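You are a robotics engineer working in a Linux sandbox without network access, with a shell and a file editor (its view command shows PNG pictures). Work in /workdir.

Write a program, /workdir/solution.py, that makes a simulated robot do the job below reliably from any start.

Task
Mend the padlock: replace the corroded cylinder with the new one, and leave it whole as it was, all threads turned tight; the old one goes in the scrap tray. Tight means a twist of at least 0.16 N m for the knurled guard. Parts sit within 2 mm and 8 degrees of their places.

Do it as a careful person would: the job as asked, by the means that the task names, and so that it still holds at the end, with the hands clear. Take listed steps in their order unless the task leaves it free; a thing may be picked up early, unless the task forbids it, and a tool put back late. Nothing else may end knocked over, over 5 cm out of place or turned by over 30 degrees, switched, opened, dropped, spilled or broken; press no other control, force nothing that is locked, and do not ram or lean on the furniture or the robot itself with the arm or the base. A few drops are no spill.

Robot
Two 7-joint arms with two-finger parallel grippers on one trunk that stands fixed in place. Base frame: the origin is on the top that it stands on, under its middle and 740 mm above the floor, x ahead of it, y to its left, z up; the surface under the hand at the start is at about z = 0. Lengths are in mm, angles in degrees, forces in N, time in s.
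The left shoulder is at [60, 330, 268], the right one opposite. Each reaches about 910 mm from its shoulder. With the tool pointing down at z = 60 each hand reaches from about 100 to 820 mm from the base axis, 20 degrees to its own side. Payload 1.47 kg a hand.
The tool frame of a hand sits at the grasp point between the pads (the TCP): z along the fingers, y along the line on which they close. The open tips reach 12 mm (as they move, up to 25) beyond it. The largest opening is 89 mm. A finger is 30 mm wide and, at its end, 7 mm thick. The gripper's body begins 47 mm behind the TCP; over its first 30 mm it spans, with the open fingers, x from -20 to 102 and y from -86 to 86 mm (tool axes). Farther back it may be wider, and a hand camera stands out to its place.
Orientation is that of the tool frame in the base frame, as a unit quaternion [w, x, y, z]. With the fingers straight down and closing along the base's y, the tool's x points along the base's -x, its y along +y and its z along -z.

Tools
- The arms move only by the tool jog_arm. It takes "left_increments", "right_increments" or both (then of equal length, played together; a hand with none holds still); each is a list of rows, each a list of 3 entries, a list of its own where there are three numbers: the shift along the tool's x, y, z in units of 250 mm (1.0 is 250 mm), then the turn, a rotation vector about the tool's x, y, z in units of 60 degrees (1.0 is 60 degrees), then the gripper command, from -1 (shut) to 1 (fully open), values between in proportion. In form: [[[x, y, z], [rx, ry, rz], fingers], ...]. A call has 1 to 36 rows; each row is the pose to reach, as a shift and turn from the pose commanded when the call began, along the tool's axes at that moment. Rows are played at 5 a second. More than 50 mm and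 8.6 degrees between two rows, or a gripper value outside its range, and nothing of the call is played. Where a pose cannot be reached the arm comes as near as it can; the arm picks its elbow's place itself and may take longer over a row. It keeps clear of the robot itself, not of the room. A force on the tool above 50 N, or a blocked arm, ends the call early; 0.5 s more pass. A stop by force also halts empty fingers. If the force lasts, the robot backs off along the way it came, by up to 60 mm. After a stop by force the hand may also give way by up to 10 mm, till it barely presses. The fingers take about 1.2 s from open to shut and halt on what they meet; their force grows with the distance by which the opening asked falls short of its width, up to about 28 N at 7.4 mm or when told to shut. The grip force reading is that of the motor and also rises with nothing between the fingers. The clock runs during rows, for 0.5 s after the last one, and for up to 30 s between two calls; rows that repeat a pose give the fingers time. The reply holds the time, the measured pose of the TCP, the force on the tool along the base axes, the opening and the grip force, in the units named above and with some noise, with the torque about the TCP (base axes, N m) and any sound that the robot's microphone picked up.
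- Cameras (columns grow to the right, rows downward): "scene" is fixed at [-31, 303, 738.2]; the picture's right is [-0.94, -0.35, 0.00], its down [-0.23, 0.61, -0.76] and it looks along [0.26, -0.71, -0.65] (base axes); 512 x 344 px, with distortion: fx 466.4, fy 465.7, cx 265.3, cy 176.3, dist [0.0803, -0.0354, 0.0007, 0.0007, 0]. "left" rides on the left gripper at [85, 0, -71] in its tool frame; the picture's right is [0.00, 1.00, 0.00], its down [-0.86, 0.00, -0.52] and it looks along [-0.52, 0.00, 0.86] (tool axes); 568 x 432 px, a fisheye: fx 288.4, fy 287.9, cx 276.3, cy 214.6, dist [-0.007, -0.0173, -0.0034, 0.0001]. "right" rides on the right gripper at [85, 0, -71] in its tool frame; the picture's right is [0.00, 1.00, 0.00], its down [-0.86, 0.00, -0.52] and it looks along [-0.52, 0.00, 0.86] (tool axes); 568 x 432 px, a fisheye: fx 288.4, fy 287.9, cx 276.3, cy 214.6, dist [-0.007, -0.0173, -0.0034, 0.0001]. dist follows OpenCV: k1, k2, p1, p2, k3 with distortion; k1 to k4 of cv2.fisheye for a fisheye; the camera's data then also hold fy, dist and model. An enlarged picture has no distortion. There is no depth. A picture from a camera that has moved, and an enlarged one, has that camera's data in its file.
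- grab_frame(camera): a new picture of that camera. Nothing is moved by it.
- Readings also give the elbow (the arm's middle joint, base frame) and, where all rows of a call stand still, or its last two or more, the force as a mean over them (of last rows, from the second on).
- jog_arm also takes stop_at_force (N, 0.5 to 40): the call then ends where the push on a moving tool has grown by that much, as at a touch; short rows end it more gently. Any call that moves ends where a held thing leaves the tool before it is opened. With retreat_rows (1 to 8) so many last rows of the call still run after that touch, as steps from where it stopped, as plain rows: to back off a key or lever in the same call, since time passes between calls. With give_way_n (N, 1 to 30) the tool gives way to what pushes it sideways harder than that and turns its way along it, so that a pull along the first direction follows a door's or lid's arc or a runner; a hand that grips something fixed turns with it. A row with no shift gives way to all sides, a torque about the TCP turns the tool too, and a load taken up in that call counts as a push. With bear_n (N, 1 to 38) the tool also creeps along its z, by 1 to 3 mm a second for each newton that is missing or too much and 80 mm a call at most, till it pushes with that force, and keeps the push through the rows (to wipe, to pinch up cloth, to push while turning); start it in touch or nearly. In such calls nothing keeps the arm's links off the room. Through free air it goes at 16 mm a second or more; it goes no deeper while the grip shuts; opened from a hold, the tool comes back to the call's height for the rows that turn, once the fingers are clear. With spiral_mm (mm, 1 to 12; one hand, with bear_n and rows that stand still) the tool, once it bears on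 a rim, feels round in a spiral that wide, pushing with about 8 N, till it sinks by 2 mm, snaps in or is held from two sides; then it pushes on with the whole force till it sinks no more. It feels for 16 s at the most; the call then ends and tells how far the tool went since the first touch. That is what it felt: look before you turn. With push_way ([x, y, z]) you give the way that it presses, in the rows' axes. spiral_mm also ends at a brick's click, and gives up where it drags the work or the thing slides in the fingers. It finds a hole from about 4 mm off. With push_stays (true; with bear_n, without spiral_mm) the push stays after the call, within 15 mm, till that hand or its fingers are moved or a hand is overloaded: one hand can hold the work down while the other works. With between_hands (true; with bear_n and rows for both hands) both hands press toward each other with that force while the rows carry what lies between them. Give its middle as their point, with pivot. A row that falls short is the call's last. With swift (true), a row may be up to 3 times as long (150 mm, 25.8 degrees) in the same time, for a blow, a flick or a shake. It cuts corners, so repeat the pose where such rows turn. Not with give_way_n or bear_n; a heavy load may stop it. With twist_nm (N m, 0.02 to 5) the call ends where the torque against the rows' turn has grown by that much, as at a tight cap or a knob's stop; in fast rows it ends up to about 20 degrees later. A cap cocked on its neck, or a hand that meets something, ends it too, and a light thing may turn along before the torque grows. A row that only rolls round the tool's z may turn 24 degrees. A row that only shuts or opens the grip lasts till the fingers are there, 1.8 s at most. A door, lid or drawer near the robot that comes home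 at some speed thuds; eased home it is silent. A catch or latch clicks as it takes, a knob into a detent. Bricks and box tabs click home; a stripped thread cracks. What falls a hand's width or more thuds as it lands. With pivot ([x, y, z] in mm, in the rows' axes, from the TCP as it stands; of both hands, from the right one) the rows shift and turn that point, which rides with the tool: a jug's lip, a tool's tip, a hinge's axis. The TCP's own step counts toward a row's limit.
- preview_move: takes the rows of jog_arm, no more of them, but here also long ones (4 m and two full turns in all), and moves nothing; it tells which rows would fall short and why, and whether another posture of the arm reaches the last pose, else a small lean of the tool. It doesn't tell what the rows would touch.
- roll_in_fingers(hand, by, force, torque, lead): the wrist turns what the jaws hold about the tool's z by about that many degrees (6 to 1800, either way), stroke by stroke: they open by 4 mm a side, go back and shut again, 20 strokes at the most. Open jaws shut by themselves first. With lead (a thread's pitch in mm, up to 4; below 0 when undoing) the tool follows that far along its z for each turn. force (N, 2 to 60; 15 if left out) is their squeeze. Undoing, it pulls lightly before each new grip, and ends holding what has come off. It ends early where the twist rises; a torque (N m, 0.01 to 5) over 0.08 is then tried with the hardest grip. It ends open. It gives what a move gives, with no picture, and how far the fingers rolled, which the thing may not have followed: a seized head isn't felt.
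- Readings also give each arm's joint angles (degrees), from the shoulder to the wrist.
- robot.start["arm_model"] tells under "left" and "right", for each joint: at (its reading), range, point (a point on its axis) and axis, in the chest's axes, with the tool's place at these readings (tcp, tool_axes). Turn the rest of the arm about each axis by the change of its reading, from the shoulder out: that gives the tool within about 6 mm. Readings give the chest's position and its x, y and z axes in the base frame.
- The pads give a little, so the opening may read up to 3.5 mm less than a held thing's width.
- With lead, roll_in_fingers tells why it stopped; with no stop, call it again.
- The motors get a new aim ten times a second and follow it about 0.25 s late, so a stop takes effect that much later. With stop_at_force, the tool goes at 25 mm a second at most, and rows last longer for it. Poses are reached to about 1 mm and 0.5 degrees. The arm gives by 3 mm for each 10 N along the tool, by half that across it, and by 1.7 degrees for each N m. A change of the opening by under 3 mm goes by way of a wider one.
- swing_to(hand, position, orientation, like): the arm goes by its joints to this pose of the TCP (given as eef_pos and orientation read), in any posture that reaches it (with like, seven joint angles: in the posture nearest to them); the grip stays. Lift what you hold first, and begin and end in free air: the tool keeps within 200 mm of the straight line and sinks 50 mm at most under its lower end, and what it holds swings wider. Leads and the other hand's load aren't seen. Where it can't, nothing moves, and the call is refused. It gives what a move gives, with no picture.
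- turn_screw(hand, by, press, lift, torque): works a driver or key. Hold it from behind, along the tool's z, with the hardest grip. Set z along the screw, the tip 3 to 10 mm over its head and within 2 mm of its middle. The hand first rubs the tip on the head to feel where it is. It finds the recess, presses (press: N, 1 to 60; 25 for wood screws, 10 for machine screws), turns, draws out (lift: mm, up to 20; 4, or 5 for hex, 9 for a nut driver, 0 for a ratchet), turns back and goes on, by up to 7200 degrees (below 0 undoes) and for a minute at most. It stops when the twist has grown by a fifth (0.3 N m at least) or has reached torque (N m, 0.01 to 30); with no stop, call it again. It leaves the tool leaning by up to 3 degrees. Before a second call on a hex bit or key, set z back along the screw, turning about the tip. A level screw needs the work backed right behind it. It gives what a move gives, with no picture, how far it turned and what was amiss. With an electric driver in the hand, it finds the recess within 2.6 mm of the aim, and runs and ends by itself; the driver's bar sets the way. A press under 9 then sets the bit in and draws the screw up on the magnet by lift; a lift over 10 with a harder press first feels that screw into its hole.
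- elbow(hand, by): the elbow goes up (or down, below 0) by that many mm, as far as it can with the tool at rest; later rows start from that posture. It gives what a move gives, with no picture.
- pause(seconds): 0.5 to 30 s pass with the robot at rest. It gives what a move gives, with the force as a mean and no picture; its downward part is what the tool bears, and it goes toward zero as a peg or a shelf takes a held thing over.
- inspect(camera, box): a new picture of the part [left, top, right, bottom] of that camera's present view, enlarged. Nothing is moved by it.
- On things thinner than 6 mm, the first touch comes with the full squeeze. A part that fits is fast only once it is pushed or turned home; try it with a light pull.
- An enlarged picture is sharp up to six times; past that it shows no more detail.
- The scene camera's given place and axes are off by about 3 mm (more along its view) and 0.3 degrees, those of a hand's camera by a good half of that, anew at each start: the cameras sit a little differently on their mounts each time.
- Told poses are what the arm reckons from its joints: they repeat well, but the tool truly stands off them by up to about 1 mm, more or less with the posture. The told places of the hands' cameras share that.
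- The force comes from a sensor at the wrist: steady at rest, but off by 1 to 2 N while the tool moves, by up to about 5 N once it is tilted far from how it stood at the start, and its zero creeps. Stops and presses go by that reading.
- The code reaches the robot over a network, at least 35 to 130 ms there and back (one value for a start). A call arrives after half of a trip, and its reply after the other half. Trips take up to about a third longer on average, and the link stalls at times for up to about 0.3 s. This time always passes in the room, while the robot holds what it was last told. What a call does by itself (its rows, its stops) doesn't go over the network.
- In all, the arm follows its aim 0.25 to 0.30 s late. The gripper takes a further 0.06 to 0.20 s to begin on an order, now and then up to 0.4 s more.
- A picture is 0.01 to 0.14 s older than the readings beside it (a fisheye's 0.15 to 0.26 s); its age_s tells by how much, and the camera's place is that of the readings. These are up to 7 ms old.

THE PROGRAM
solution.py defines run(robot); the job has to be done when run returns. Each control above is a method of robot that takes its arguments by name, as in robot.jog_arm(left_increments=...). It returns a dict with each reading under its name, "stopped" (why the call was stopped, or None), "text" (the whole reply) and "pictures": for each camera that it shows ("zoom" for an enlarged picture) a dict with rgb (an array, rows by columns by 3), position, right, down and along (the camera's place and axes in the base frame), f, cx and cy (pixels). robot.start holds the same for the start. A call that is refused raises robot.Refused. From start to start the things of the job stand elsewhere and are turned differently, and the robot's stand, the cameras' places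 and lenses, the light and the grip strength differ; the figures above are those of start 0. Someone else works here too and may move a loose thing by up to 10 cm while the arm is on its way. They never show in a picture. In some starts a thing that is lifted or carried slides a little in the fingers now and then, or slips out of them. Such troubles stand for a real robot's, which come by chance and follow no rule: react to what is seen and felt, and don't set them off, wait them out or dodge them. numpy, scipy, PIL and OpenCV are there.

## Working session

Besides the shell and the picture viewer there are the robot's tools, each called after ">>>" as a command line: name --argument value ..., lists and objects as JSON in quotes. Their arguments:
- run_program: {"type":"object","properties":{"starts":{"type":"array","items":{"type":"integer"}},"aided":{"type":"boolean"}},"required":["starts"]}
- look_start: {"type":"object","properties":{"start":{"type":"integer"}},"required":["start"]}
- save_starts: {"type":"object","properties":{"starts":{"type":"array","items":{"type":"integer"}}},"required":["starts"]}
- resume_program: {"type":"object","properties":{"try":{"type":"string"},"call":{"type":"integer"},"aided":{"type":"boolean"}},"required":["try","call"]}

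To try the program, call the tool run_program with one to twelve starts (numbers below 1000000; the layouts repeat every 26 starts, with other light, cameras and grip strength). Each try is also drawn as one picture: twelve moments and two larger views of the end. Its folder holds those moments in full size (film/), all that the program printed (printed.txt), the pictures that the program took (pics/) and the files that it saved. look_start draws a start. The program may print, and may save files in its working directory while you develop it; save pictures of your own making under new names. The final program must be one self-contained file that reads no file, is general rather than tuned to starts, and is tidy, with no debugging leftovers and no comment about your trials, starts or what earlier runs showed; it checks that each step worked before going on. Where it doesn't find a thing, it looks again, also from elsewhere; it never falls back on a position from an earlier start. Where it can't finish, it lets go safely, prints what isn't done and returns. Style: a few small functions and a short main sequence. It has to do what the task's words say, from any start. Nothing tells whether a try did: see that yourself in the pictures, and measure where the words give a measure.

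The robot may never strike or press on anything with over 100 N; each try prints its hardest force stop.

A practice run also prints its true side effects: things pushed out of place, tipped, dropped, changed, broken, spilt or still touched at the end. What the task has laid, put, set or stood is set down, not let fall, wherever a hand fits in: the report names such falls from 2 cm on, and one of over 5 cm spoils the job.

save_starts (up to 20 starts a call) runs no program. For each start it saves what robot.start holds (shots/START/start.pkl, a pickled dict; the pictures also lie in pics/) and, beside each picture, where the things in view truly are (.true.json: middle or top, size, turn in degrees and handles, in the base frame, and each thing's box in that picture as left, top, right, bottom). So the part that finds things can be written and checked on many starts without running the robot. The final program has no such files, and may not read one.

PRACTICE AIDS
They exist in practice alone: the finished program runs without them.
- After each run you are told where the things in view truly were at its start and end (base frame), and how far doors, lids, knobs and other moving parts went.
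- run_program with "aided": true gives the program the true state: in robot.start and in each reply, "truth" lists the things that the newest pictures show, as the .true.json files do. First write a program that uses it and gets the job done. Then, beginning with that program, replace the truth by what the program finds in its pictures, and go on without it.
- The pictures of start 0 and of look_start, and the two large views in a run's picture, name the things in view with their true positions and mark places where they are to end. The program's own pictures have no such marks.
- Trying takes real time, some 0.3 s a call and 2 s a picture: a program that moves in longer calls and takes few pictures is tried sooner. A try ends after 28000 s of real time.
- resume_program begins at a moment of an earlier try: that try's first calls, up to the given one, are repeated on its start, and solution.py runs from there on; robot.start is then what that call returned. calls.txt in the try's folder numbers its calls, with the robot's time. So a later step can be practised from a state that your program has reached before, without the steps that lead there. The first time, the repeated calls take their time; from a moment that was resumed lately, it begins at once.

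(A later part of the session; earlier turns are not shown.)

>>> run_program --starts '[6,3,11,8]'

```text
start 6: the program ran to its end; ended at 647 s after 434 calls; force stops 0; side effects: none; picture: runs/016_start6/film.png
truly, at the start (base frame, mm): new cylinder middle [189.0, -211.0, 17.0], turned 160.0 degrees; knurled guard middle [198.0, -360.0, 112.0], turned -90.0 degrees; weather cover middle [198.0, -360.0, 109.0], turned -90.0 degrees; corroded cylinder middle [198.0, -360.0, 103.0], turned -90.0 degrees; scrap top [101.0, -519.0, 4.0], turned -112.0 degrees; leaflet middle [446.0, -261.0, 133.0], turned -84.0 degrees; leaflet middle [447.0, 200.0, 133.0], turned -90.0 degrees; knurled nut middle [253.0, 5.0, 5.0], turned -90.0 degrees; steel collar middle [248.0, 85.0, 4.0], turned -90.0 degrees; number dial middle [158.0, 20.0, 4.0], turned 10.0 degrees; number dial middle [158.0, 95.0, 4.0], turned 175.0 degrees; number dial middle [83.0, 10.0, 4.0], turned 80.0 degrees; padlock body middle [198.0, -360.0, 58.0], turned -90.0 degrees
truly, at the end (base frame, mm): new cylinder middle [198.0, -361.0, 103.0], turned -90.0 degrees; knurled guard middle [198.0, -360.0, 112.0], turned -129.0 degrees; weather cover middle [198.0, -360.0, 109.0], turned -90.0 degrees; corroded cylinder middle [102.0, -519.0, 21.0], turned -122.0 degrees; scrap top [101.0, -519.0, 4.0], turned -112.0 degrees; padlock body middle [198.0, -360.0, 58.0], turned -90.0 degrees; leaflet middle [446.0, -261.0, 133.0], turned -84.0 degrees; leaflet middle [447.0, 200.0, 133.0], turned -90.0 degrees; scrap tray middle [101.0, -519.0, 15.0], turned -112.0 degrees; steel collar middle [248.0, 85.0, 4.0], turned -90.0 degrees; knurled nut middle [253.0, 5.0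, 5.0], turned -90.0 degrees; dial lock body middle [248.0, 377.0, 58.0], turned -90.0 degrees
.1 -0.1 15.4]v [-0.7 -0.2  0.3] 0.14
558 tighten [ 198.5 -360.   129.6][-0.1 -0.1 14.6]v [-0.1 -0.4  0.4] 0.12
559 tighten [ 198.6 -360.   129.6][-0.2 -0.1 13.6]v [-0.4 -0.4  0.2] 0.17
560 tighten [ 198.6 -360.   129.6][-0.2 -0.1 12.6]v [ 0.1 -0.2  0.2] 0.17
562 tighten [ 198.5 -360.   129.6][-0.1 -0.2 11.7]v [-0.   0.   0.1] 0.18
563 tighten [ 198.4 -360.   129.7][-0.1 -0.3 10.4]v [ 2.9 -0.1 -0.1] 0.2
564 tighten [ 198.6 -360.1  129.6][-0.1 -0.1  9.6]v [-0.2  0.1  0. ] 0.19
565 tighten [ 198.5 -360.1  129.6][-0.2 -0.3  8.7]v [ 3.1 -0.3 -0.1] 0.22
566 tighten [ 198.6 -360.1  129.6][-0.1  0.2  7.6]v [-0.4 -0.2  0.1] 0.22
568 tighten [ 198.5 -360.1  129.6][-0.1 -0.   6.8]v [ 2.9 -0.7 -0.1] 0.23
569 tighten [ 198.5 -360.1  129.6][-0.1 -0.   5.7]v [-0.3 -0.5 -0. ] 0.21
570 tighten [ 198.5 -360.1  129.6][-0.1 -0.   4.6]v [-0.2  0.1  0.3] 0.23
571 tighten [ 198.5 -360.1  129.6][-0.2 -0.   3.8]v [-0.6 -0.2  0.3] 0.25
572 tighten [ 198.6 -360.1  129.6][-0.2 -0.   2.9]v [-0.2 -0.2  0.1] 0.25
574 tighten [ 198.2 -360.1  129.6][-0.2 -0.1  1.6]v [ 2.1 -0.7  0.1] 0.22
575 tighten [ 198.2 -360.1  129.6][-0.1 -0.1  0.7]v [-0.5 -0.3  0.1] 0.23
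576 tighten [ 198.5 -360.1  129.6][-0.1 -0.1 -0.3]v [ 0.8 -0.2  0.1] 0.27
583 pressed knurled guard 0.32 [-1.1  0.2  0.7]
587 see knurled guard [ 198.7 -359.8  112.8][ -0.1   0.1 -89.2] 0.74 170 flipped 0.53 206
601 see weather cover [ 276.7 -492.1   16.9][-0.1 -0.  53. ] 0.94 251 flipped 0.6 343
603 option 0.0 [ 276.7 -492.1   29.8][ -0.   -0.1 -37. ]v [270.6 -36.8  29.8  -0.2  -0.1] 194.49 True
606 see weather cover [ 276.8 -491.9   17.3][-0.1 -0.1 53. ] 0.94 251 flipped 0.59 343
613 grasp weather cover [ 276.9 -492.    30.5][ -0.    0.1 -36.8]v 63.9 64.0 [-0.5  0.1  0.2]
614 hold weather cover [-0.5 -0.6 12.9][ -0.3   0.4 -90.2]v change [0.6 0.3 0.4][-0.2 -0.   0.4] 0.77 63.9
617 body [ 197.5 -359.4   99.9][  0.   -0.  -90.6] 0.39
617 hold weather cover [-0.4 -0.5 12.9][-1.2 -1.6 90.1]v change [ 0.2  0.1 -0. ][-2.2  0.2 -0.3] 0.71 63.9
619 hold weather cover [-0.5 -0.3 13.3][ 0.4  0.2 90. ]v change [ 0.1 -0.1 -0.4][ 2.1 -0.1  0.2] 0.82 63.9
627 mount weather cover [ 0.5 -0.1  7.1] [-0.5  0.2  0.1]
632 stop: stopped in row 3 (right hand): it sank and bears again, or is held from two sides; the commanded pose is now the measured one
632 spiral weather cover [ 0.6 -0.2  0.2] [-1.2  1.4  4.1]
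640 pressed weather cover -0.28 [-1.1  0.3  0.9]
644 see weather cover [ 198.  -360.4  109.3][  0.2  -0.2 -89.9] 0.82 251 flipped 0.6 343
done

start 3: the program ran to its end; ended at 682 s after 460 calls; force stops 0; side effects: none; picture: runs/016_start3/film.png
truly, at the start (base frame, mm): new cylinder middle [268.0, -243.0, 17.0], turned 19.0 degrees; knurled guard middle [198.0, -360.0, 112.0], turned -90.0 degrees; weather cover middle [198.0, -360.0, 109.0], turned -90.0 degrees; corroded cylinder middle [198.0, -360.0, 103.0], turned -90.0 degrees; scrap top [184.0, -529.0, 4.0], turned -100.0 degrees; scrap tray middle [184.0, -529.0, 15.0], turned -100.0 degrees; leaflet middle [447.0, 200.0, 133.0], turned -90.0 degrees; knurled nut middle [253.0, 5.0, 5.0], turned -90.0 degrees; steel collar middle [248.0, 85.0, 4.0], turned -90.0 degrees
truly, at the end (base frame, mm): new cylinder middle [198.0, -360.0, 103.0], turned -91.0 degrees; knurled guard middle [198.0, -360.0, 112.0], turned -54.0 degrees; weather cover middle [198.0, -360.0, 109.0], turned -91.0 degrees; corroded cylinder middle [183.0, -530.0, 21.0], turned 167.0 degrees; scrap top [184.0, -529.0, 4.0], turned -100.0 degrees; padlock body middle [198.0, -360.0, 58.0], turned -91.0 degrees; leaflet middle [471.0, -355.0, 133.0], turned -93.0 degrees; leaflet middle [447.0, 200.0, 133.0], turned -90.0 degrees; scrap tray middle [184.0, -529.0, 15.0], turned -100.0 degrees; steel collar middle [248.0, 85.0, 4.0], turned -90.0 degrees; knurled nut middle [253.0, 5.0, 5.0], turned -90.0 degrees; dial lock body middle [248.0, 377.0, 58.0], turned -90.0 degrees
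 0.3  0.1 19.7]v [-0.  -0.4  0.3] 0.11
596 tighten [ 198.3 -359.8  129.5][ 0.3  0.1 18.9]v [-0.2 -0.9  0.4] 0.12
597 tighten [ 198.3 -359.8  129.5][ 0.3  0.1 17.8]v [ 0.1 -1.   0.3] 0.12
598 tighten [ 198.4 -359.8  129.5][ 0.2 -0.  16.9]v [ 0.2 -0.8  0.4] 0.12
599 tighten [ 198.4 -359.8  129.5][ 0.2 -0.  15.6]v [ 0.1 -0.6  0.2] 0.12
600 tighten [ 198.5 -359.8  129.5][ 0.3 -0.  14.8]v [ 0.1 -0.4  0.2] 0.14
602 tighten [ 198.6 -359.8  129.5][ 0.3 -0.  13.9]v [-0.  -0.4  0.3] 0.16
603 tighten [ 198.6 -359.8  129.5][ 0.2 -0.  12.7]v [-0.4 -0.6  0.2] 0.18
604 tighten [ 198.6 -359.8  129.5][ 0.3 -0.  11.9]v [-0.2 -0.7  0.3] 0.18
605 tighten [ 198.7 -359.8  129.5][ 0.2 -0.  10.8]v [ 0.  -0.7  0.1] 0.19
606 tighten [ 198.7 -359.8  129.5][ 0.2 -0.   9.8]v [ 0.4 -0.7  0.2] 0.21
608 tighten [ 198.8 -359.8  129.5][ 0.2 -0.   8.8]v [ 0.5 -0.6  0.4] 0.2
609 tighten [ 198.8 -359.8  129.5][ 0.2 -0.   7.9]v [ 0.1 -0.7  0.3] 0.22
610 tighten [ 198.8 -359.8  129.5][ 0.2 -0.   6.9]v [ 0.1 -0.9  0.1] 0.24
611 tighten [ 198.8 -359.8  129.5][ 0.2 -0.   5.8]v [-0.1 -0.7  0.1] 0.22
612 tighten [ 198.8 -359.8  129.5][ 0.1 -0.   5. ]v [-0.1 -0.6 -0.1] 0.25
614 tighten [ 198.8 -359.8  129.5][ 0.1 -0.   3.9]v [-0.1 -0.4  0. ] 0.28
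620 pressed knurled guard -0.18 [-0.3 -0.2  0.8]
625 see knurled guard [ 198.4 -360.3  112.6][ -0.2   0.1 -89.9] 0.74 170 flipped 0.54 206
636 see weather cover [ 205.9 -155.1   16.5][ -0.   -0.1 139.8] 0.9 251 flipped 0.58 343
638 option 0.0 [ 205.9 -155.1   29.4][ 0.  -0.1 49.8]v [227.8  50.2  29.4  -0.4  -0. ] 151.82 True
642 see weather cover [ 205.2 -155.5   16.7][ -0.1  -0.1 139.7] 0.88 251 flipped 0.58 343
649 grasp weather cover [ 205.2 -155.4   30. ][ 0.  -0.1 49.7]v 64.0 64.0 [-0.1 -0.3  0.2]
650 hold weather cover [-0.3  0.4 19. ][  0.9  -1.1 -90. ]v change [-0.4  0.1 -5.7][1.2 0.2 0. ] 0.7 64.0
654 body [ 197.5 -360.7  100.1][ -0.  -0. -91.] 0.44
654 hold weather cover [-1.   0.3 23.4][ 0.8  1.2 90.2]v change [-0.1 -0.6 -4.5][ 2.5 -0.1 -0.3] 0.78 64.0
656 hold weather cover [-0.7  0.2 22.9][-1.1 -0.4 90. ]v change [-0.1  0.3  0.5][-2.3 -0.2  0.2] 0.76 64.0
664 mount weather cover [-0.4 -0.3  7.7] [-0.3 -0.2  0.5]
668 stop: stopped in row 3 (right hand): it sank and bears again, or is held from two sides; the commanded pose is now the measured one
668 spiral weather cover [ 0.4  0.5 -0. ] [-0.8 -0.4  3. ]
675 pressed weather cover -0.48 [-0.4  0.1  1. ]
680 see weather cover [ 197.9 -360.2  108.9][ -0.7   0.6 -90.8] 0.88 251 flipped 0.61 343
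done

start 11: the program ran to its end; ended at 857 s after 565 calls; force stops 0; side effects: none; picture: runs/016_start11/film.png
truly, at the start (base frame, mm): new cylinder middle [108.0, -243.0, 17.0], turned 16.0 degrees; knurled guard middle [198.0, -260.0, 112.0], turned -90.0 degrees; weather cover middle [198.0, -260.0, 109.0], turned -90.0 degrees; corroded cylinder middle [198.0, -260.0, 103.0], turned -90.0 degrees; scrap top [254.0, -433.0, 4.0], turned -114.0 degrees; leaflet middle [468.0, -286.0, 133.0], turned -78.0 degrees; scrap tray middle [254.0, -433.0, 15.0], turned -114.0 degrees; knurled nut middle [253.0, 105.0, 5.0], turned -90.0 degrees; padlock body middle [198.0, -260.0, 58.0], turned -90.0 degrees; steel collar middle [248.0, 185.0, 4.0], turned -90.0 degrees; leaflet middle [447.0, 300.0, 133.0], turned -90.0 degrees; number dial middle [158.0, 120.0, 4.0], turned 10.0 degrees
truly, at the end (base frame, mm): new cylinder middle [198.0, -260.0, 103.0], turned -90.0 degrees; knurled guard middle [198.0, -260.0, 112.0], turned -119.0 degrees; weather cover middle [198.0, -260.0, 109.0], turned -90.0 degrees; corroded cylinder middle [255.0, -433.0, 21.0], turned -117.0 degrees; scrap top [254.0, -433.0, 4.0], turned -114.0 degrees; padlock body middle [198.0, -260.0, 58.0], turned -90.0 degrees; leaflet middle [468.0, -286.0, 133.0], turned -78.0 degrees; scrap tray middle [254.0, -433.0, 15.0], turned -114.0 degrees; leaflet middle [447.0, 300.0, 133.0], turned -90.0 degrees; knurled nut middle [253.0, 105.0, 5.0], turned -90.0 degrees; steel collar middle [248.0, 185.0, 4.0], turned -90.0 degrees
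. ][ 0.1  0.2 17.1]v [-0.4 -0.4  0.1] 0.09
747 tighten [ 198.9 -259.2  129. ][ 0.1  0.2 15.9]v [-0.3 -0.5  0.1] 0.09
748 tighten [ 198.9 -259.3  129. ][ 0.1  0.2 15.1]v [ 0.1 -0.2  0. ] 0.11
749 tighten [ 198.9 -259.3  129. ][ 0.1  0.2 14.3]v [-0.6  0.5  0.3] 0.09
750 tighten [ 198.9 -259.3  129. ][ 0.   0.2 13.1]v [-0.2 -0.2  0. ] 0.1
752 tighten [ 198.9 -259.3  129. ][ 0.1  0.2 12.3]v [-0.3 -0.4  0.1] 0.14
753 tighten [ 198.9 -259.4  129. ][ 0.1  0.2 11. ]v [-0.5 -0.5  0.2] 0.13
754 tighten [ 198.9 -259.4  129. ][ 0.1  0.2 10.3]v [-2.6 -4.4  1.2] 0.13
756 tighten [ 198.9 -259.3  129. ][0.  0.1 9.1]v [-2.1 -3.7  1. ] 0.15
757 tighten [ 198.9 -259.4  129. ][0.1 0.1 8.3]v [-2.3 -3.3  1.1] 0.16
758 tighten [ 199.  -259.4  129. ][0.1 0.1 7.1]v [-0.3 -5.   0.4] 0.16
759 tighten [ 199.  -259.4  129. ][0.  0.1 6.2]v [ 0.9 -4.9  0.3] 0.2
760 tighten [ 199.  -259.4  129. ][-0.   0.1  5.2]v [ 0.4 -5.7  0.7] 0.19
762 tighten [ 198.9 -259.5  129.3][ 0.1 -0.   4.4]v [ 2.5 -3.8  0.1] 0.21
763 tighten [ 199.  -259.3  129.4][-0.  -0.   3.3]v [ 0.4 -6.5  0.3] 0.24
764 tighten [ 199.  -259.5  129.3][ 0.1 -0.1  2.2]v [ 2.3 -4.3 -0.1] 0.2
766 tighten [ 199.  -259.4  129.3][-0.1 -0.1  1.1]v [ 0.1 -6.   0.6] 0.26
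767 tighten [ 198.9 -259.5  129.4][ 0.  -0.2  0.2]v [ 2.6 -3.2  0.2] 0.26
768 tighten [ 199.  -259.4  129.4][-0.1 -0.2 -0.7]v [ 0.2 -6.5  0.4] 0.28
776 pressed knurled guard 0.42 [-0.1 -0.3  0.6]
780 see knurled guard [ 198.4 -259.9  112.9][ -0.2   0.2 -89.8] 0.79 170 flipped 0.53 206
796 see weather cover [ 204.5 -107.9   16.8][  0.    0.  146.9] 0.86 251 flipped 0.57 343
799 option 0.0 [ 204.5 -107.9   29.7][-0.   0.  56.9]v [265.   57.   29.7  -0.    0. ] 189.26 True
802 see weather cover [ 204.8 -107.7   17.1][  0.1   0.1 146.9] 0.88 251 flipped 0.56 343
811 grasp weather cover [ 204.7 -107.9   30.2][ 0.1  0.1 57. ]v 64.0 64.0 [0.1 0.2 0. ]
812 hold weather cover [ 0.3  0.3 13.1][ -0.   -0.6 -90. ]v change [-0.3 -0.1 -0.1][0.3 0.2 0. ] 0.79 64.0
817 body [ 197.2 -259.3   99.8][  0.   -0.  -90.5] 0.39
817 hold weather cover [-0.9 -0.4 12.9][ 0.   0.5 90.1]v change [-0.7 -1.2  0.2][ 0.7  0.1 -0.1] 0.82 64.0
819 hold weather cover [-0.5 -0.3 13.1][ 0.3  0.6 90. ]v change [ 0.1  0.4 -0.1][0.3 0.1 0.1] 0.81 64.0
828 mount weather cover [ 0.1 -0.1  6.2] [-0.8 -1.2 -1. ]
841 spiral weather cover [ 0.3 -0.3  0.8] [-0.2  0.   1.8]
849 pressed weather cover -0.08 [-0.1  0.2  1.1]
854 see weather cover [ 197.4 -259.7  109.1][  0.3  -0.3 -90.5] 0.85 251 flipped 0.54 343
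done

start 8: the program ran to its end; ended at 428 s after 309 calls; force stops 0; side effects: none; picture: runs/016_start8/film.png
truly, at the start (base frame, mm): new cylinder middle [250.0, -301.0, 17.0], turned -63.0 degrees; knurled guard middle [198.0, -310.0, 112.0], turned -90.0 degrees; weather cover middle [198.0, -310.0, 109.0], turned -90.0 degrees; corroded cylinder middle [198.0, -310.0, 103.0], turned -90.0 degrees; scrap top [184.0, -505.0, 4.0], turned -94.0 degrees; leaflet middle [407.0, -208.0, 133.0], turned -82.0 degrees; knurled nut middle [253.0, 55.0, 5.0], turned -90.0 degrees; padlock body middle [198.0, -310.0, 58.0], turned -90.0 degrees; scrap tray middle [184.0, -505.0, 15.0], turned -94.0 degrees; steel collar middle [248.0, 135.0, 4.0], turned -90.0 degrees; number dial middle [158.0, 70.0, 4.0], turned 10.0 degrees
truly, at the end (base frame, mm): new cylinder middle [250.0, -301.0, 17.0], turned -63.0 degrees; knurled guard middle [83.0, -108.0, 12.0], turned -11.0 degrees; weather cover middle [204.0, -155.0, 17.0], turned -39.0 degrees; corroded cylinder middle [184.0, -504.0, 21.0], turned 171.0 degrees; scrap top [184.0, -505.0, 4.0], turned -94.0 degrees; padlock body middle [198.0, -310.0, 58.0], turned -90.0 degrees; leaflet middle [407.0, -208.0, 133.0], turned -82.0 degrees; scrap tray middle [184.0, -505.0, 15.0], turned -94.0 degrees; leaflet middle [447.0, 250.0, 133.0], turned -90.0 degrees; steel collar middle [248.0, 135.0, 4.0], turned -90.0 degrees; knurled nut middle [253.0, 55.0, 5.0], turned -90.0 degrees; number dial middle [158.0, 145.0, 4.0], turned 175.0 degrees
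15 True
233 hold knurled guard [-0.3  1.2 18.5][ 1.   0.7 89.1]v change [ 0.4 -0.6  0.4][0.1 0.2 0.5] 0.85 33.4
238 hold knurled guard [-0.2  1.6 18.6][ 1.3  1.  89. ]v change [ 0.4  0.1 -0.1][ 0.3 -0.   0.1] 0.74 33.4
238 set down knurled guard [  84.7 -108.5   12.4][ 0.6  0.4 -5.5] True 0.72
263 see scrap tray [ 183.3 -503.6   16. ][ 0.   0.  85.6] 0.8 622 flipped 0.67 380
268 see corroded cylinder [ 197.7 -310.2  104.2][  0.1  -0.1 -89.9] 0.7 94 flipped 0.79 56
276 grasp corroded cylinder [ 197.7 -310.3  133.6][-0.1 -0.1 -0.7]v 20.1 19.96 [ 0.3  0.2 -0.1]
279 hold corroded cylinder [-0.5  0.3 30.8][ 0.4  0.  89.6]v change [ 0.3 -0.4 -1.4][0.4 0.2 0.1] 0.82 20.1
279 option 0.0 [ 183.4 -504.3   51.9][  0.2   0.2 -99.6]v [213.6 -54.7  51.9 -44.9   0.3] 141.89 True
285 see scrap tray [ 184.7 -502.8   16.1][ 0.  -0.  85.6] 0.74 467 flipped 0.25 293
285 hold corroded cylinder [-1.6 -0.  30.4][ 0.1 -0.4 89.7]v change [-0.3 -1.1  0.5][-0.5  0.1 -0.1] 0.74 20.1
290 hold corroded cylinder [-1.6 -0.4 30.3][-0.1 -0.3 89.1]v change [-0.4  0.   0. ][-0.1 -0.2  0.7] 0.81 20.1
290 set down corroded cylinder [ 184.3 -502.3   21.7][ -0.3  -0.6 171.3] True 0.62
292 see corroded cylinder [ 184.2 -501.9   21.1][ -0.2  -0.1 171.1] 0.85 137 flipped 0.93 101
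292 see scrap tray [ 184.3 -502.8   15.8][ 0.   0.  85.6] 0.78 464 flipped 0.27 288
305 see new cylinder [ 248.9 -301.7   17. ][ -0.1   0.  -63.6] 0.9 138 flipped 0.93 102
Once more: there is no pose that the arm can reach.
322 see new cylinder [ 248.8 -301.5   17.1][ -0.1   0.  -63.5] 0.92 138 flipped 0.92 102
Once more: there is no pose that the arm can reach.
338 see new cylinder [ 248.7 -301.4   17.2][ -0.    0.  -63.7] 0.88 138 flipped 0.9 102
Once more: there is no pose that the arm can reach.
355 see new cylinder [ 248.9 -301.6   17.1][ -0.1   0.  -63.6] 0.89 138 flipped 0.91 102
Once more: there is no pose that the arm can reach.
372 see new cylinder [ 248.8 -301.6   17.1][ -0.1   0.1 -63.4] 0.9 138 flipped 0.92 102
Once more: there is no pose that the arm can reach.
389 see new cylinder [ 249.1 -301.5   17. ][ -0.1   0.  -63.4] 0.91 138 flipped 0.91 102
Once more: there is no pose that the arm can reach.
406 see new cylinder [ 248.8 -301.7   17.1][ -0.1   0.  -63.7] 0.89 138 flipped 0.92 102
Once more: there is no pose that the arm can reach.
423 see new cylinder [ 249.1 -301.7   17. ][ -0.1   0.  -63.6] 0.9 138 flipped 0.92 102
Once more: there is no pose that the arm can reach.
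428 Not done: put_on kept failing
```

```bash
cd /workdir
for s in 6 3 11; do echo == $s; grep -v -E " (undo|tighten|pull) " runs/016_start$s/printed.txt | cut -c1-150 | grep -E "Once|stop|mount|spiral| do |body|pressed|short|set down" ; done
```

```text
== 6
56 set down weather cover [ 276.8 -492.    17.7][   0.3   -0.1 -127. ] True 0.55
239 set down knurled guard [ 227.4 -131.7   12.4][  0.6  -0.4 -39.7] True 0.67
292 set down corroded cylinder [ 101.9 -518.7   22.3][   1.2   -2.4 -121.8] True 1.06
333 set down new cylinder [ 276.5 -227.9   17.5][  -0.1    0.4 -132. ] True 0.42
368 body [ 197.3 -359.5   99.1][  0.1  -0.  -89.2] 0.77
376 mount new cylinder [ 0.5 -0.1  6.3] [-1.   0.3  0.7]
383 pressed new cylinder -0.08 [-0.9  0.2  0.5]
418 body [ 197.4 -359.9   99.7][ -0.   -0.  -89.3] 0.67
426 mount knurled guard [0.6 0.2 5.1] [-0.9  0.2  0.4]
435 do 5.67 [ 198.2 -360.2  135.1][ -0.   0. -40.]v [-1.7 -0.6  0.2] -0.02 34.1
443 do 5.33 [ 198.8 -360.3  134.7][ -0.1   0.1 -39.8]v [-1.8 -3.5  0.3] 0.02 33.5
452 do 5.0 [ 198.3 -360.3  134.7][  0.1  -0.1 -40. ]v [-1.6  0.1  3.5] 0.03 34.1
460 do 4.67 [ 198.1 -360.3  134.3][ -0.1   0.  -39.6]v [-0.7 -0.3  0.7] 0.02 33.5
469 do 4.33 [ 198.6 -360.3  133.5][ -0.    0.1 -39.8]v [-1.3 -1.2  0.7] 0.01 34.1
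478 do 4.0 [ 198.5 -360.1  133.7][ -0.4  -0.1 -39.9]v [-2.4 -3.6  3.1] 0.03 33.5
487 do 3.67 [ 198.3 -360.2  132.4][  0.    0.  -39.6]v [-0.8 -0.6  0.7] 0.03 34.1
496 do 3.33 [ 198.7 -360.1  133.1][ -0.   -0.1 -39.9]v [-1.  -1.5  0.5] -0.01 33.5
506 do 3.0 [ 198.5 -360.3  132.5][ -0.   0. -40.]v [-0.7 -1.2  0.8] 0.01 33.5
514 do 2.67 [ 198.5 -360.1  132.1][ -0.1   0.1 -40.2]v [-1.8 -4.6  0.6] 0.03 34.1
523 do 2.33 [ 198.9 -360.3  131.7][ -0.4   0.1 -39.8]v [-1.6 -4.8  0.2] 0.04 33.5
533 do 2.0 [ 198.7 -360.4  131.6][ -0.2   0.  -39.6]v [-1.1 -3.9  0.2] 0.04 34.1
541 do 1.67 [ 198.  -359.8  131.3][ -0.    0.  -39.8]v [-1.9 -0.2  0.3] 0.02 33.5
548 stop: stopped in row 5 (right hand): the torque grew by the amount asked; the commanded pose is now the measured one
548 do 1.33 [ 198.5 -359.7  130.5][-0.1 -0.  19. ]v [0.2 0.3 0.8] -0.12 34.1
583 pressed knurled guard 0.32 [-1.1  0.2  0.7]
617 body [ 197.5 -359.4   99.9][  0.   -0.  -90.6] 0.39
627 mount weather cover [ 0.5 -0.1  7.1] [-0.5  0.2  0.1]
632 stop: stopped in row 3 (right hand): it sank and bears again, or is held from two sides; the commanded pose is now the measured one
632 spiral weather cover [ 0.6 -0.2  0.2] [-1.2  1.4  4.1]
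640 pressed weather cover -0.28 [-1.1  0.3  0.9]
== 3
58 set down weather cover [ 205.6 -155.2   18.2][  2.1  -1.3 -40.1] True 0.13
233 set down knurled guard [  35.3 -562.4   12.7][  0.3  -0.3 174.5] True 1.14
283 set down corroded cylinder [ 182.5 -527.3   20.9][ -0.5   0.6 166.3] True -0.2
332 set down new cylinder [ 295.7 -440.6   16.7][   2.6   -3.8 -116. ] True -0.76
363 body [ 197.2 -360.    98.8][  0.1  -0.  -89.9] 0.75
373 mount new cylinder [-0.3 -0.2  7. ] [ 0.2 -0.3  0.5]
380 pressed new cylinder -0.38 [ 0.4 -0.1  0.4]
452 body [ 197.4 -360.5   99.7][ -0.   -0.  -89.9] 0.61
461 mount knurled guard [0.3 0.2 5.1] [ 0.1 -0.5  0.8]
469 do 5.67 [ 197.6 -360.1  135.3][ -0.1  -0.6 -39.7]v [3.4 1.2 0.2] 0.02 33.2
477 do 5.33 [ 197.7 -360.   134.6][ -0.1  -0.2 -40. ]v [ 3.4 -3.8 -0.1] 0.03 34.0
488 do 5.0 [ 197.3 -359.5  134.6][ -0.   -0.1 -39.2]v [ 0.5 -0.7  0.4] 0.01 33.6
496 do 4.67 [ 197.8 -360.2  134.7][ -0.2  -0.1 -39.9]v [-1.2  0.6  3.5] 0.03 34.0
506 do 4.33 [ 197.2 -359.9  133.7][ -0.2  -0.5 -39.8]v [ 4.2 -1.8  0. ] 0.04 33.6
517 do 4.0 [ 197.  -359.5  133.5][  0.2  -0.1 -39.6]v [3.5 1.9 0.3] 0.02 34.0
526 do 3.67 [ 197.6 -359.8  133.4][ -0.2   0.1 -39.8]v [-1.3  0.7  3.4] 0.03 33.6
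534 do 3.33 [ 197.5 -360.2  132.5][ -0.1  -0.4 -39.7]v [3.7 0.8 0.4] 0.04 33.6
543 do 3.0 [ 197.5 -359.5  132.9][  0.1   0.  -39.7]v [ 3.2 -1.5  0.2] 0.03 34.0
554 do 2.67 [ 196.9 -359.8  132.3][  0.4  -0.1 -39.7]v [3.4 1.3 0.3] 0.02 33.6
564 do 2.33 [ 197.3 -360.   131.6][ -0.    0.  -39.9]v [3.1 1.4 0.1] 0.04 34.0
573 do 2.0 [ 197.5 -360.3  131.2][ -0.1  -0.4 -40. ]v [ 3.6 -1.8  0.1] 0.04 33.2
582 do 1.67 [ 197.9 -360.6  131.4][ -0.1  -0.6 -39.4]v [ 3.6 -1.7  0.2] 0.02 34.0
590 stop: stopped in row 4 (right hand): the torque grew by the amount asked; the commanded pose is now the measured one
590 do 1.33 [ 197.8 -360.   130.8][ 0.2  0.1 18.4]v [ 0.3 -0.8  0.4] -0.11 33.6
620 pressed knurled guard -0.18 [-0.3 -0.2  0.8]
654 body [ 197.5 -360.7  100.1][ -0.  -0. -91.] 0.44
664 mount weather cover [-0.4 -0.3  7.7] [-0.3 -0.2  0.5]
668 stop: stopped in row 3 (right hand): it sank and bears again, or is held from two sides; the commanded pose is now the measured one
668 spiral weather cover [ 0.4  0.5 -0. ] [-0.8 -0.4  3. ]
675 pressed weather cover -0.48 [-0.4  0.1  1. ]
== 11
83 set down weather cover [ 205.  -108.    17.2][ -0.7   0.1 -33.1] True -0.06
310 set down knurled guard [  85.  -106.1   12.9][ 1.5  0.  -5.7] True 0.95
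363 set down corroded cylinder [ 253.7 -432.8   21.1][   0.5   -0.1 -117.6] True -0.0
Once more: there is no pose that the arm can reach.
424 stop: stopped in row 2 (right hand): the arm was blocked (arm near the robot's body); the commanded pose is now the measured one
424 short [ 101.9 -224.2   85.3][104.2 -80.7  59.3] [237.6  -2.   74.1][138.6 -38.6  79.9] stopped in row 2 (right hand): the arm was blocked (arm nea
Once more: the arm did not get to its goal.
438 set down new cylinder [252.6 -11.2  16.1][ 0.4  0.3 59.6] True -0.91
491 set down new cylinder [155.2  12.1  16.6][ 0.3 -0.8  8.5] True -0.56
532 body [ 197.5 -259.5   99.2][  0.  -0. -90.] 0.76
543 mount new cylinder [0.1 0.1 5.3] [-0.2 -0.3  0.7]
550 pressed new cylinder 0.12 [-0.5 -0.2  0.7]
592 body [ 197.4 -259.3   99.5][  0.1  -0.  -90. ] 0.64
599 mount knurled guard [ 0.7 -0.1  5.3] [0.2 0.2 0.8]
608 do 5.67 [ 198.1 -260.2  135.1][ -0.   -0.7 -40.3]v [ 4.4 -3.9 -0.1] 0.04 33.6
617 do 5.33 [ 198.1 -260.3  135.1][  0.    0.  -40.2]v [ 3.5 -5.8  0.5] 0.03 33.9
626 do 5.0 [ 197.3 -260.1  135.1][  0.2  -0.1 -40.2]v [ 6.1 -6.4  0.8] 0.02 33.6
637 do 4.67 [ 197.  -259.4  134.5][  0.4   0.4 -40.1]v [ 4.2 -5.   2.6] 0.03 33.6
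648 do 4.33 [ 196.9 -259.3  133.4][  0.2  -0.1 -40.2]v [ 2.7 -7.   0.1] 0.0 33.9
657 do 4.0 [ 197.6 -259.8  134.1][ -0.1  -0.2 -40.1]v [ 5.6 -6.7  0.5] 0.02 33.6
669 do 3.67 [ 196.6 -259.1  133.6][  0.2   0.2 -39.9]v [ 3.  -7.9  0.8] -0.01 33.6
678 do 3.33 [ 196.8 -259.3  132.9][  0.1  -0.2 -39.7]v [ 6.3 -6.3  0.5] 0.05 33.3
688 do 3.0 [ 197.  -259.4  132.7][  0.2  -0.4 -40.1]v [ 6.1 -6.3  0. ] 0.03 33.9
698 do 2.67 [ 196.3 -259.1  132.5][  0.2   0.  -39.9]v [ 4.  -5.7  0.5] 0.01 33.3
708 do 2.33 [ 197.  -259.6  131.4][  0.2  -0.4 -39.9]v [ 2.7 -7.3 -0.2] -0.02 33.9
718 do 2.0 [ 197.2 -259.4  132.6][ -0.   -0.2 -40.1]v [ 4.5 -9.4  1.5] 0.02 33.6
730 do 1.67 [ 196.5 -258.6  130.9][  0.4  -0.1 -39.7]v [ 4.6 -5.   0.6] 0.03 33.6
738 stop: stopped in row 4 (right hand): the torque grew by the amount asked; the commanded pose is now the measured one
738 do 1.33 [ 198.6 -259.1  131.4][ 0.1  0.2 26.8]v [ 1.1 -1.1  0.3] -0.01 33.6
776 pressed knurled guard 0.42 [-0.1 -0.3  0.6]
817 body [ 197.2 -259.3   99.8][  0.   -0.  -90.5] 0.39
828 mount weather cover [ 0.1 -0.1  6.2] [-0.8 -1.2 -1. ]
841 spiral weather cover [ 0.3 -0.3  0.8] [-0.2  0.   1.8]
849 pressed weather cover -0.08 [-0.1  0.2  1.1]
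```

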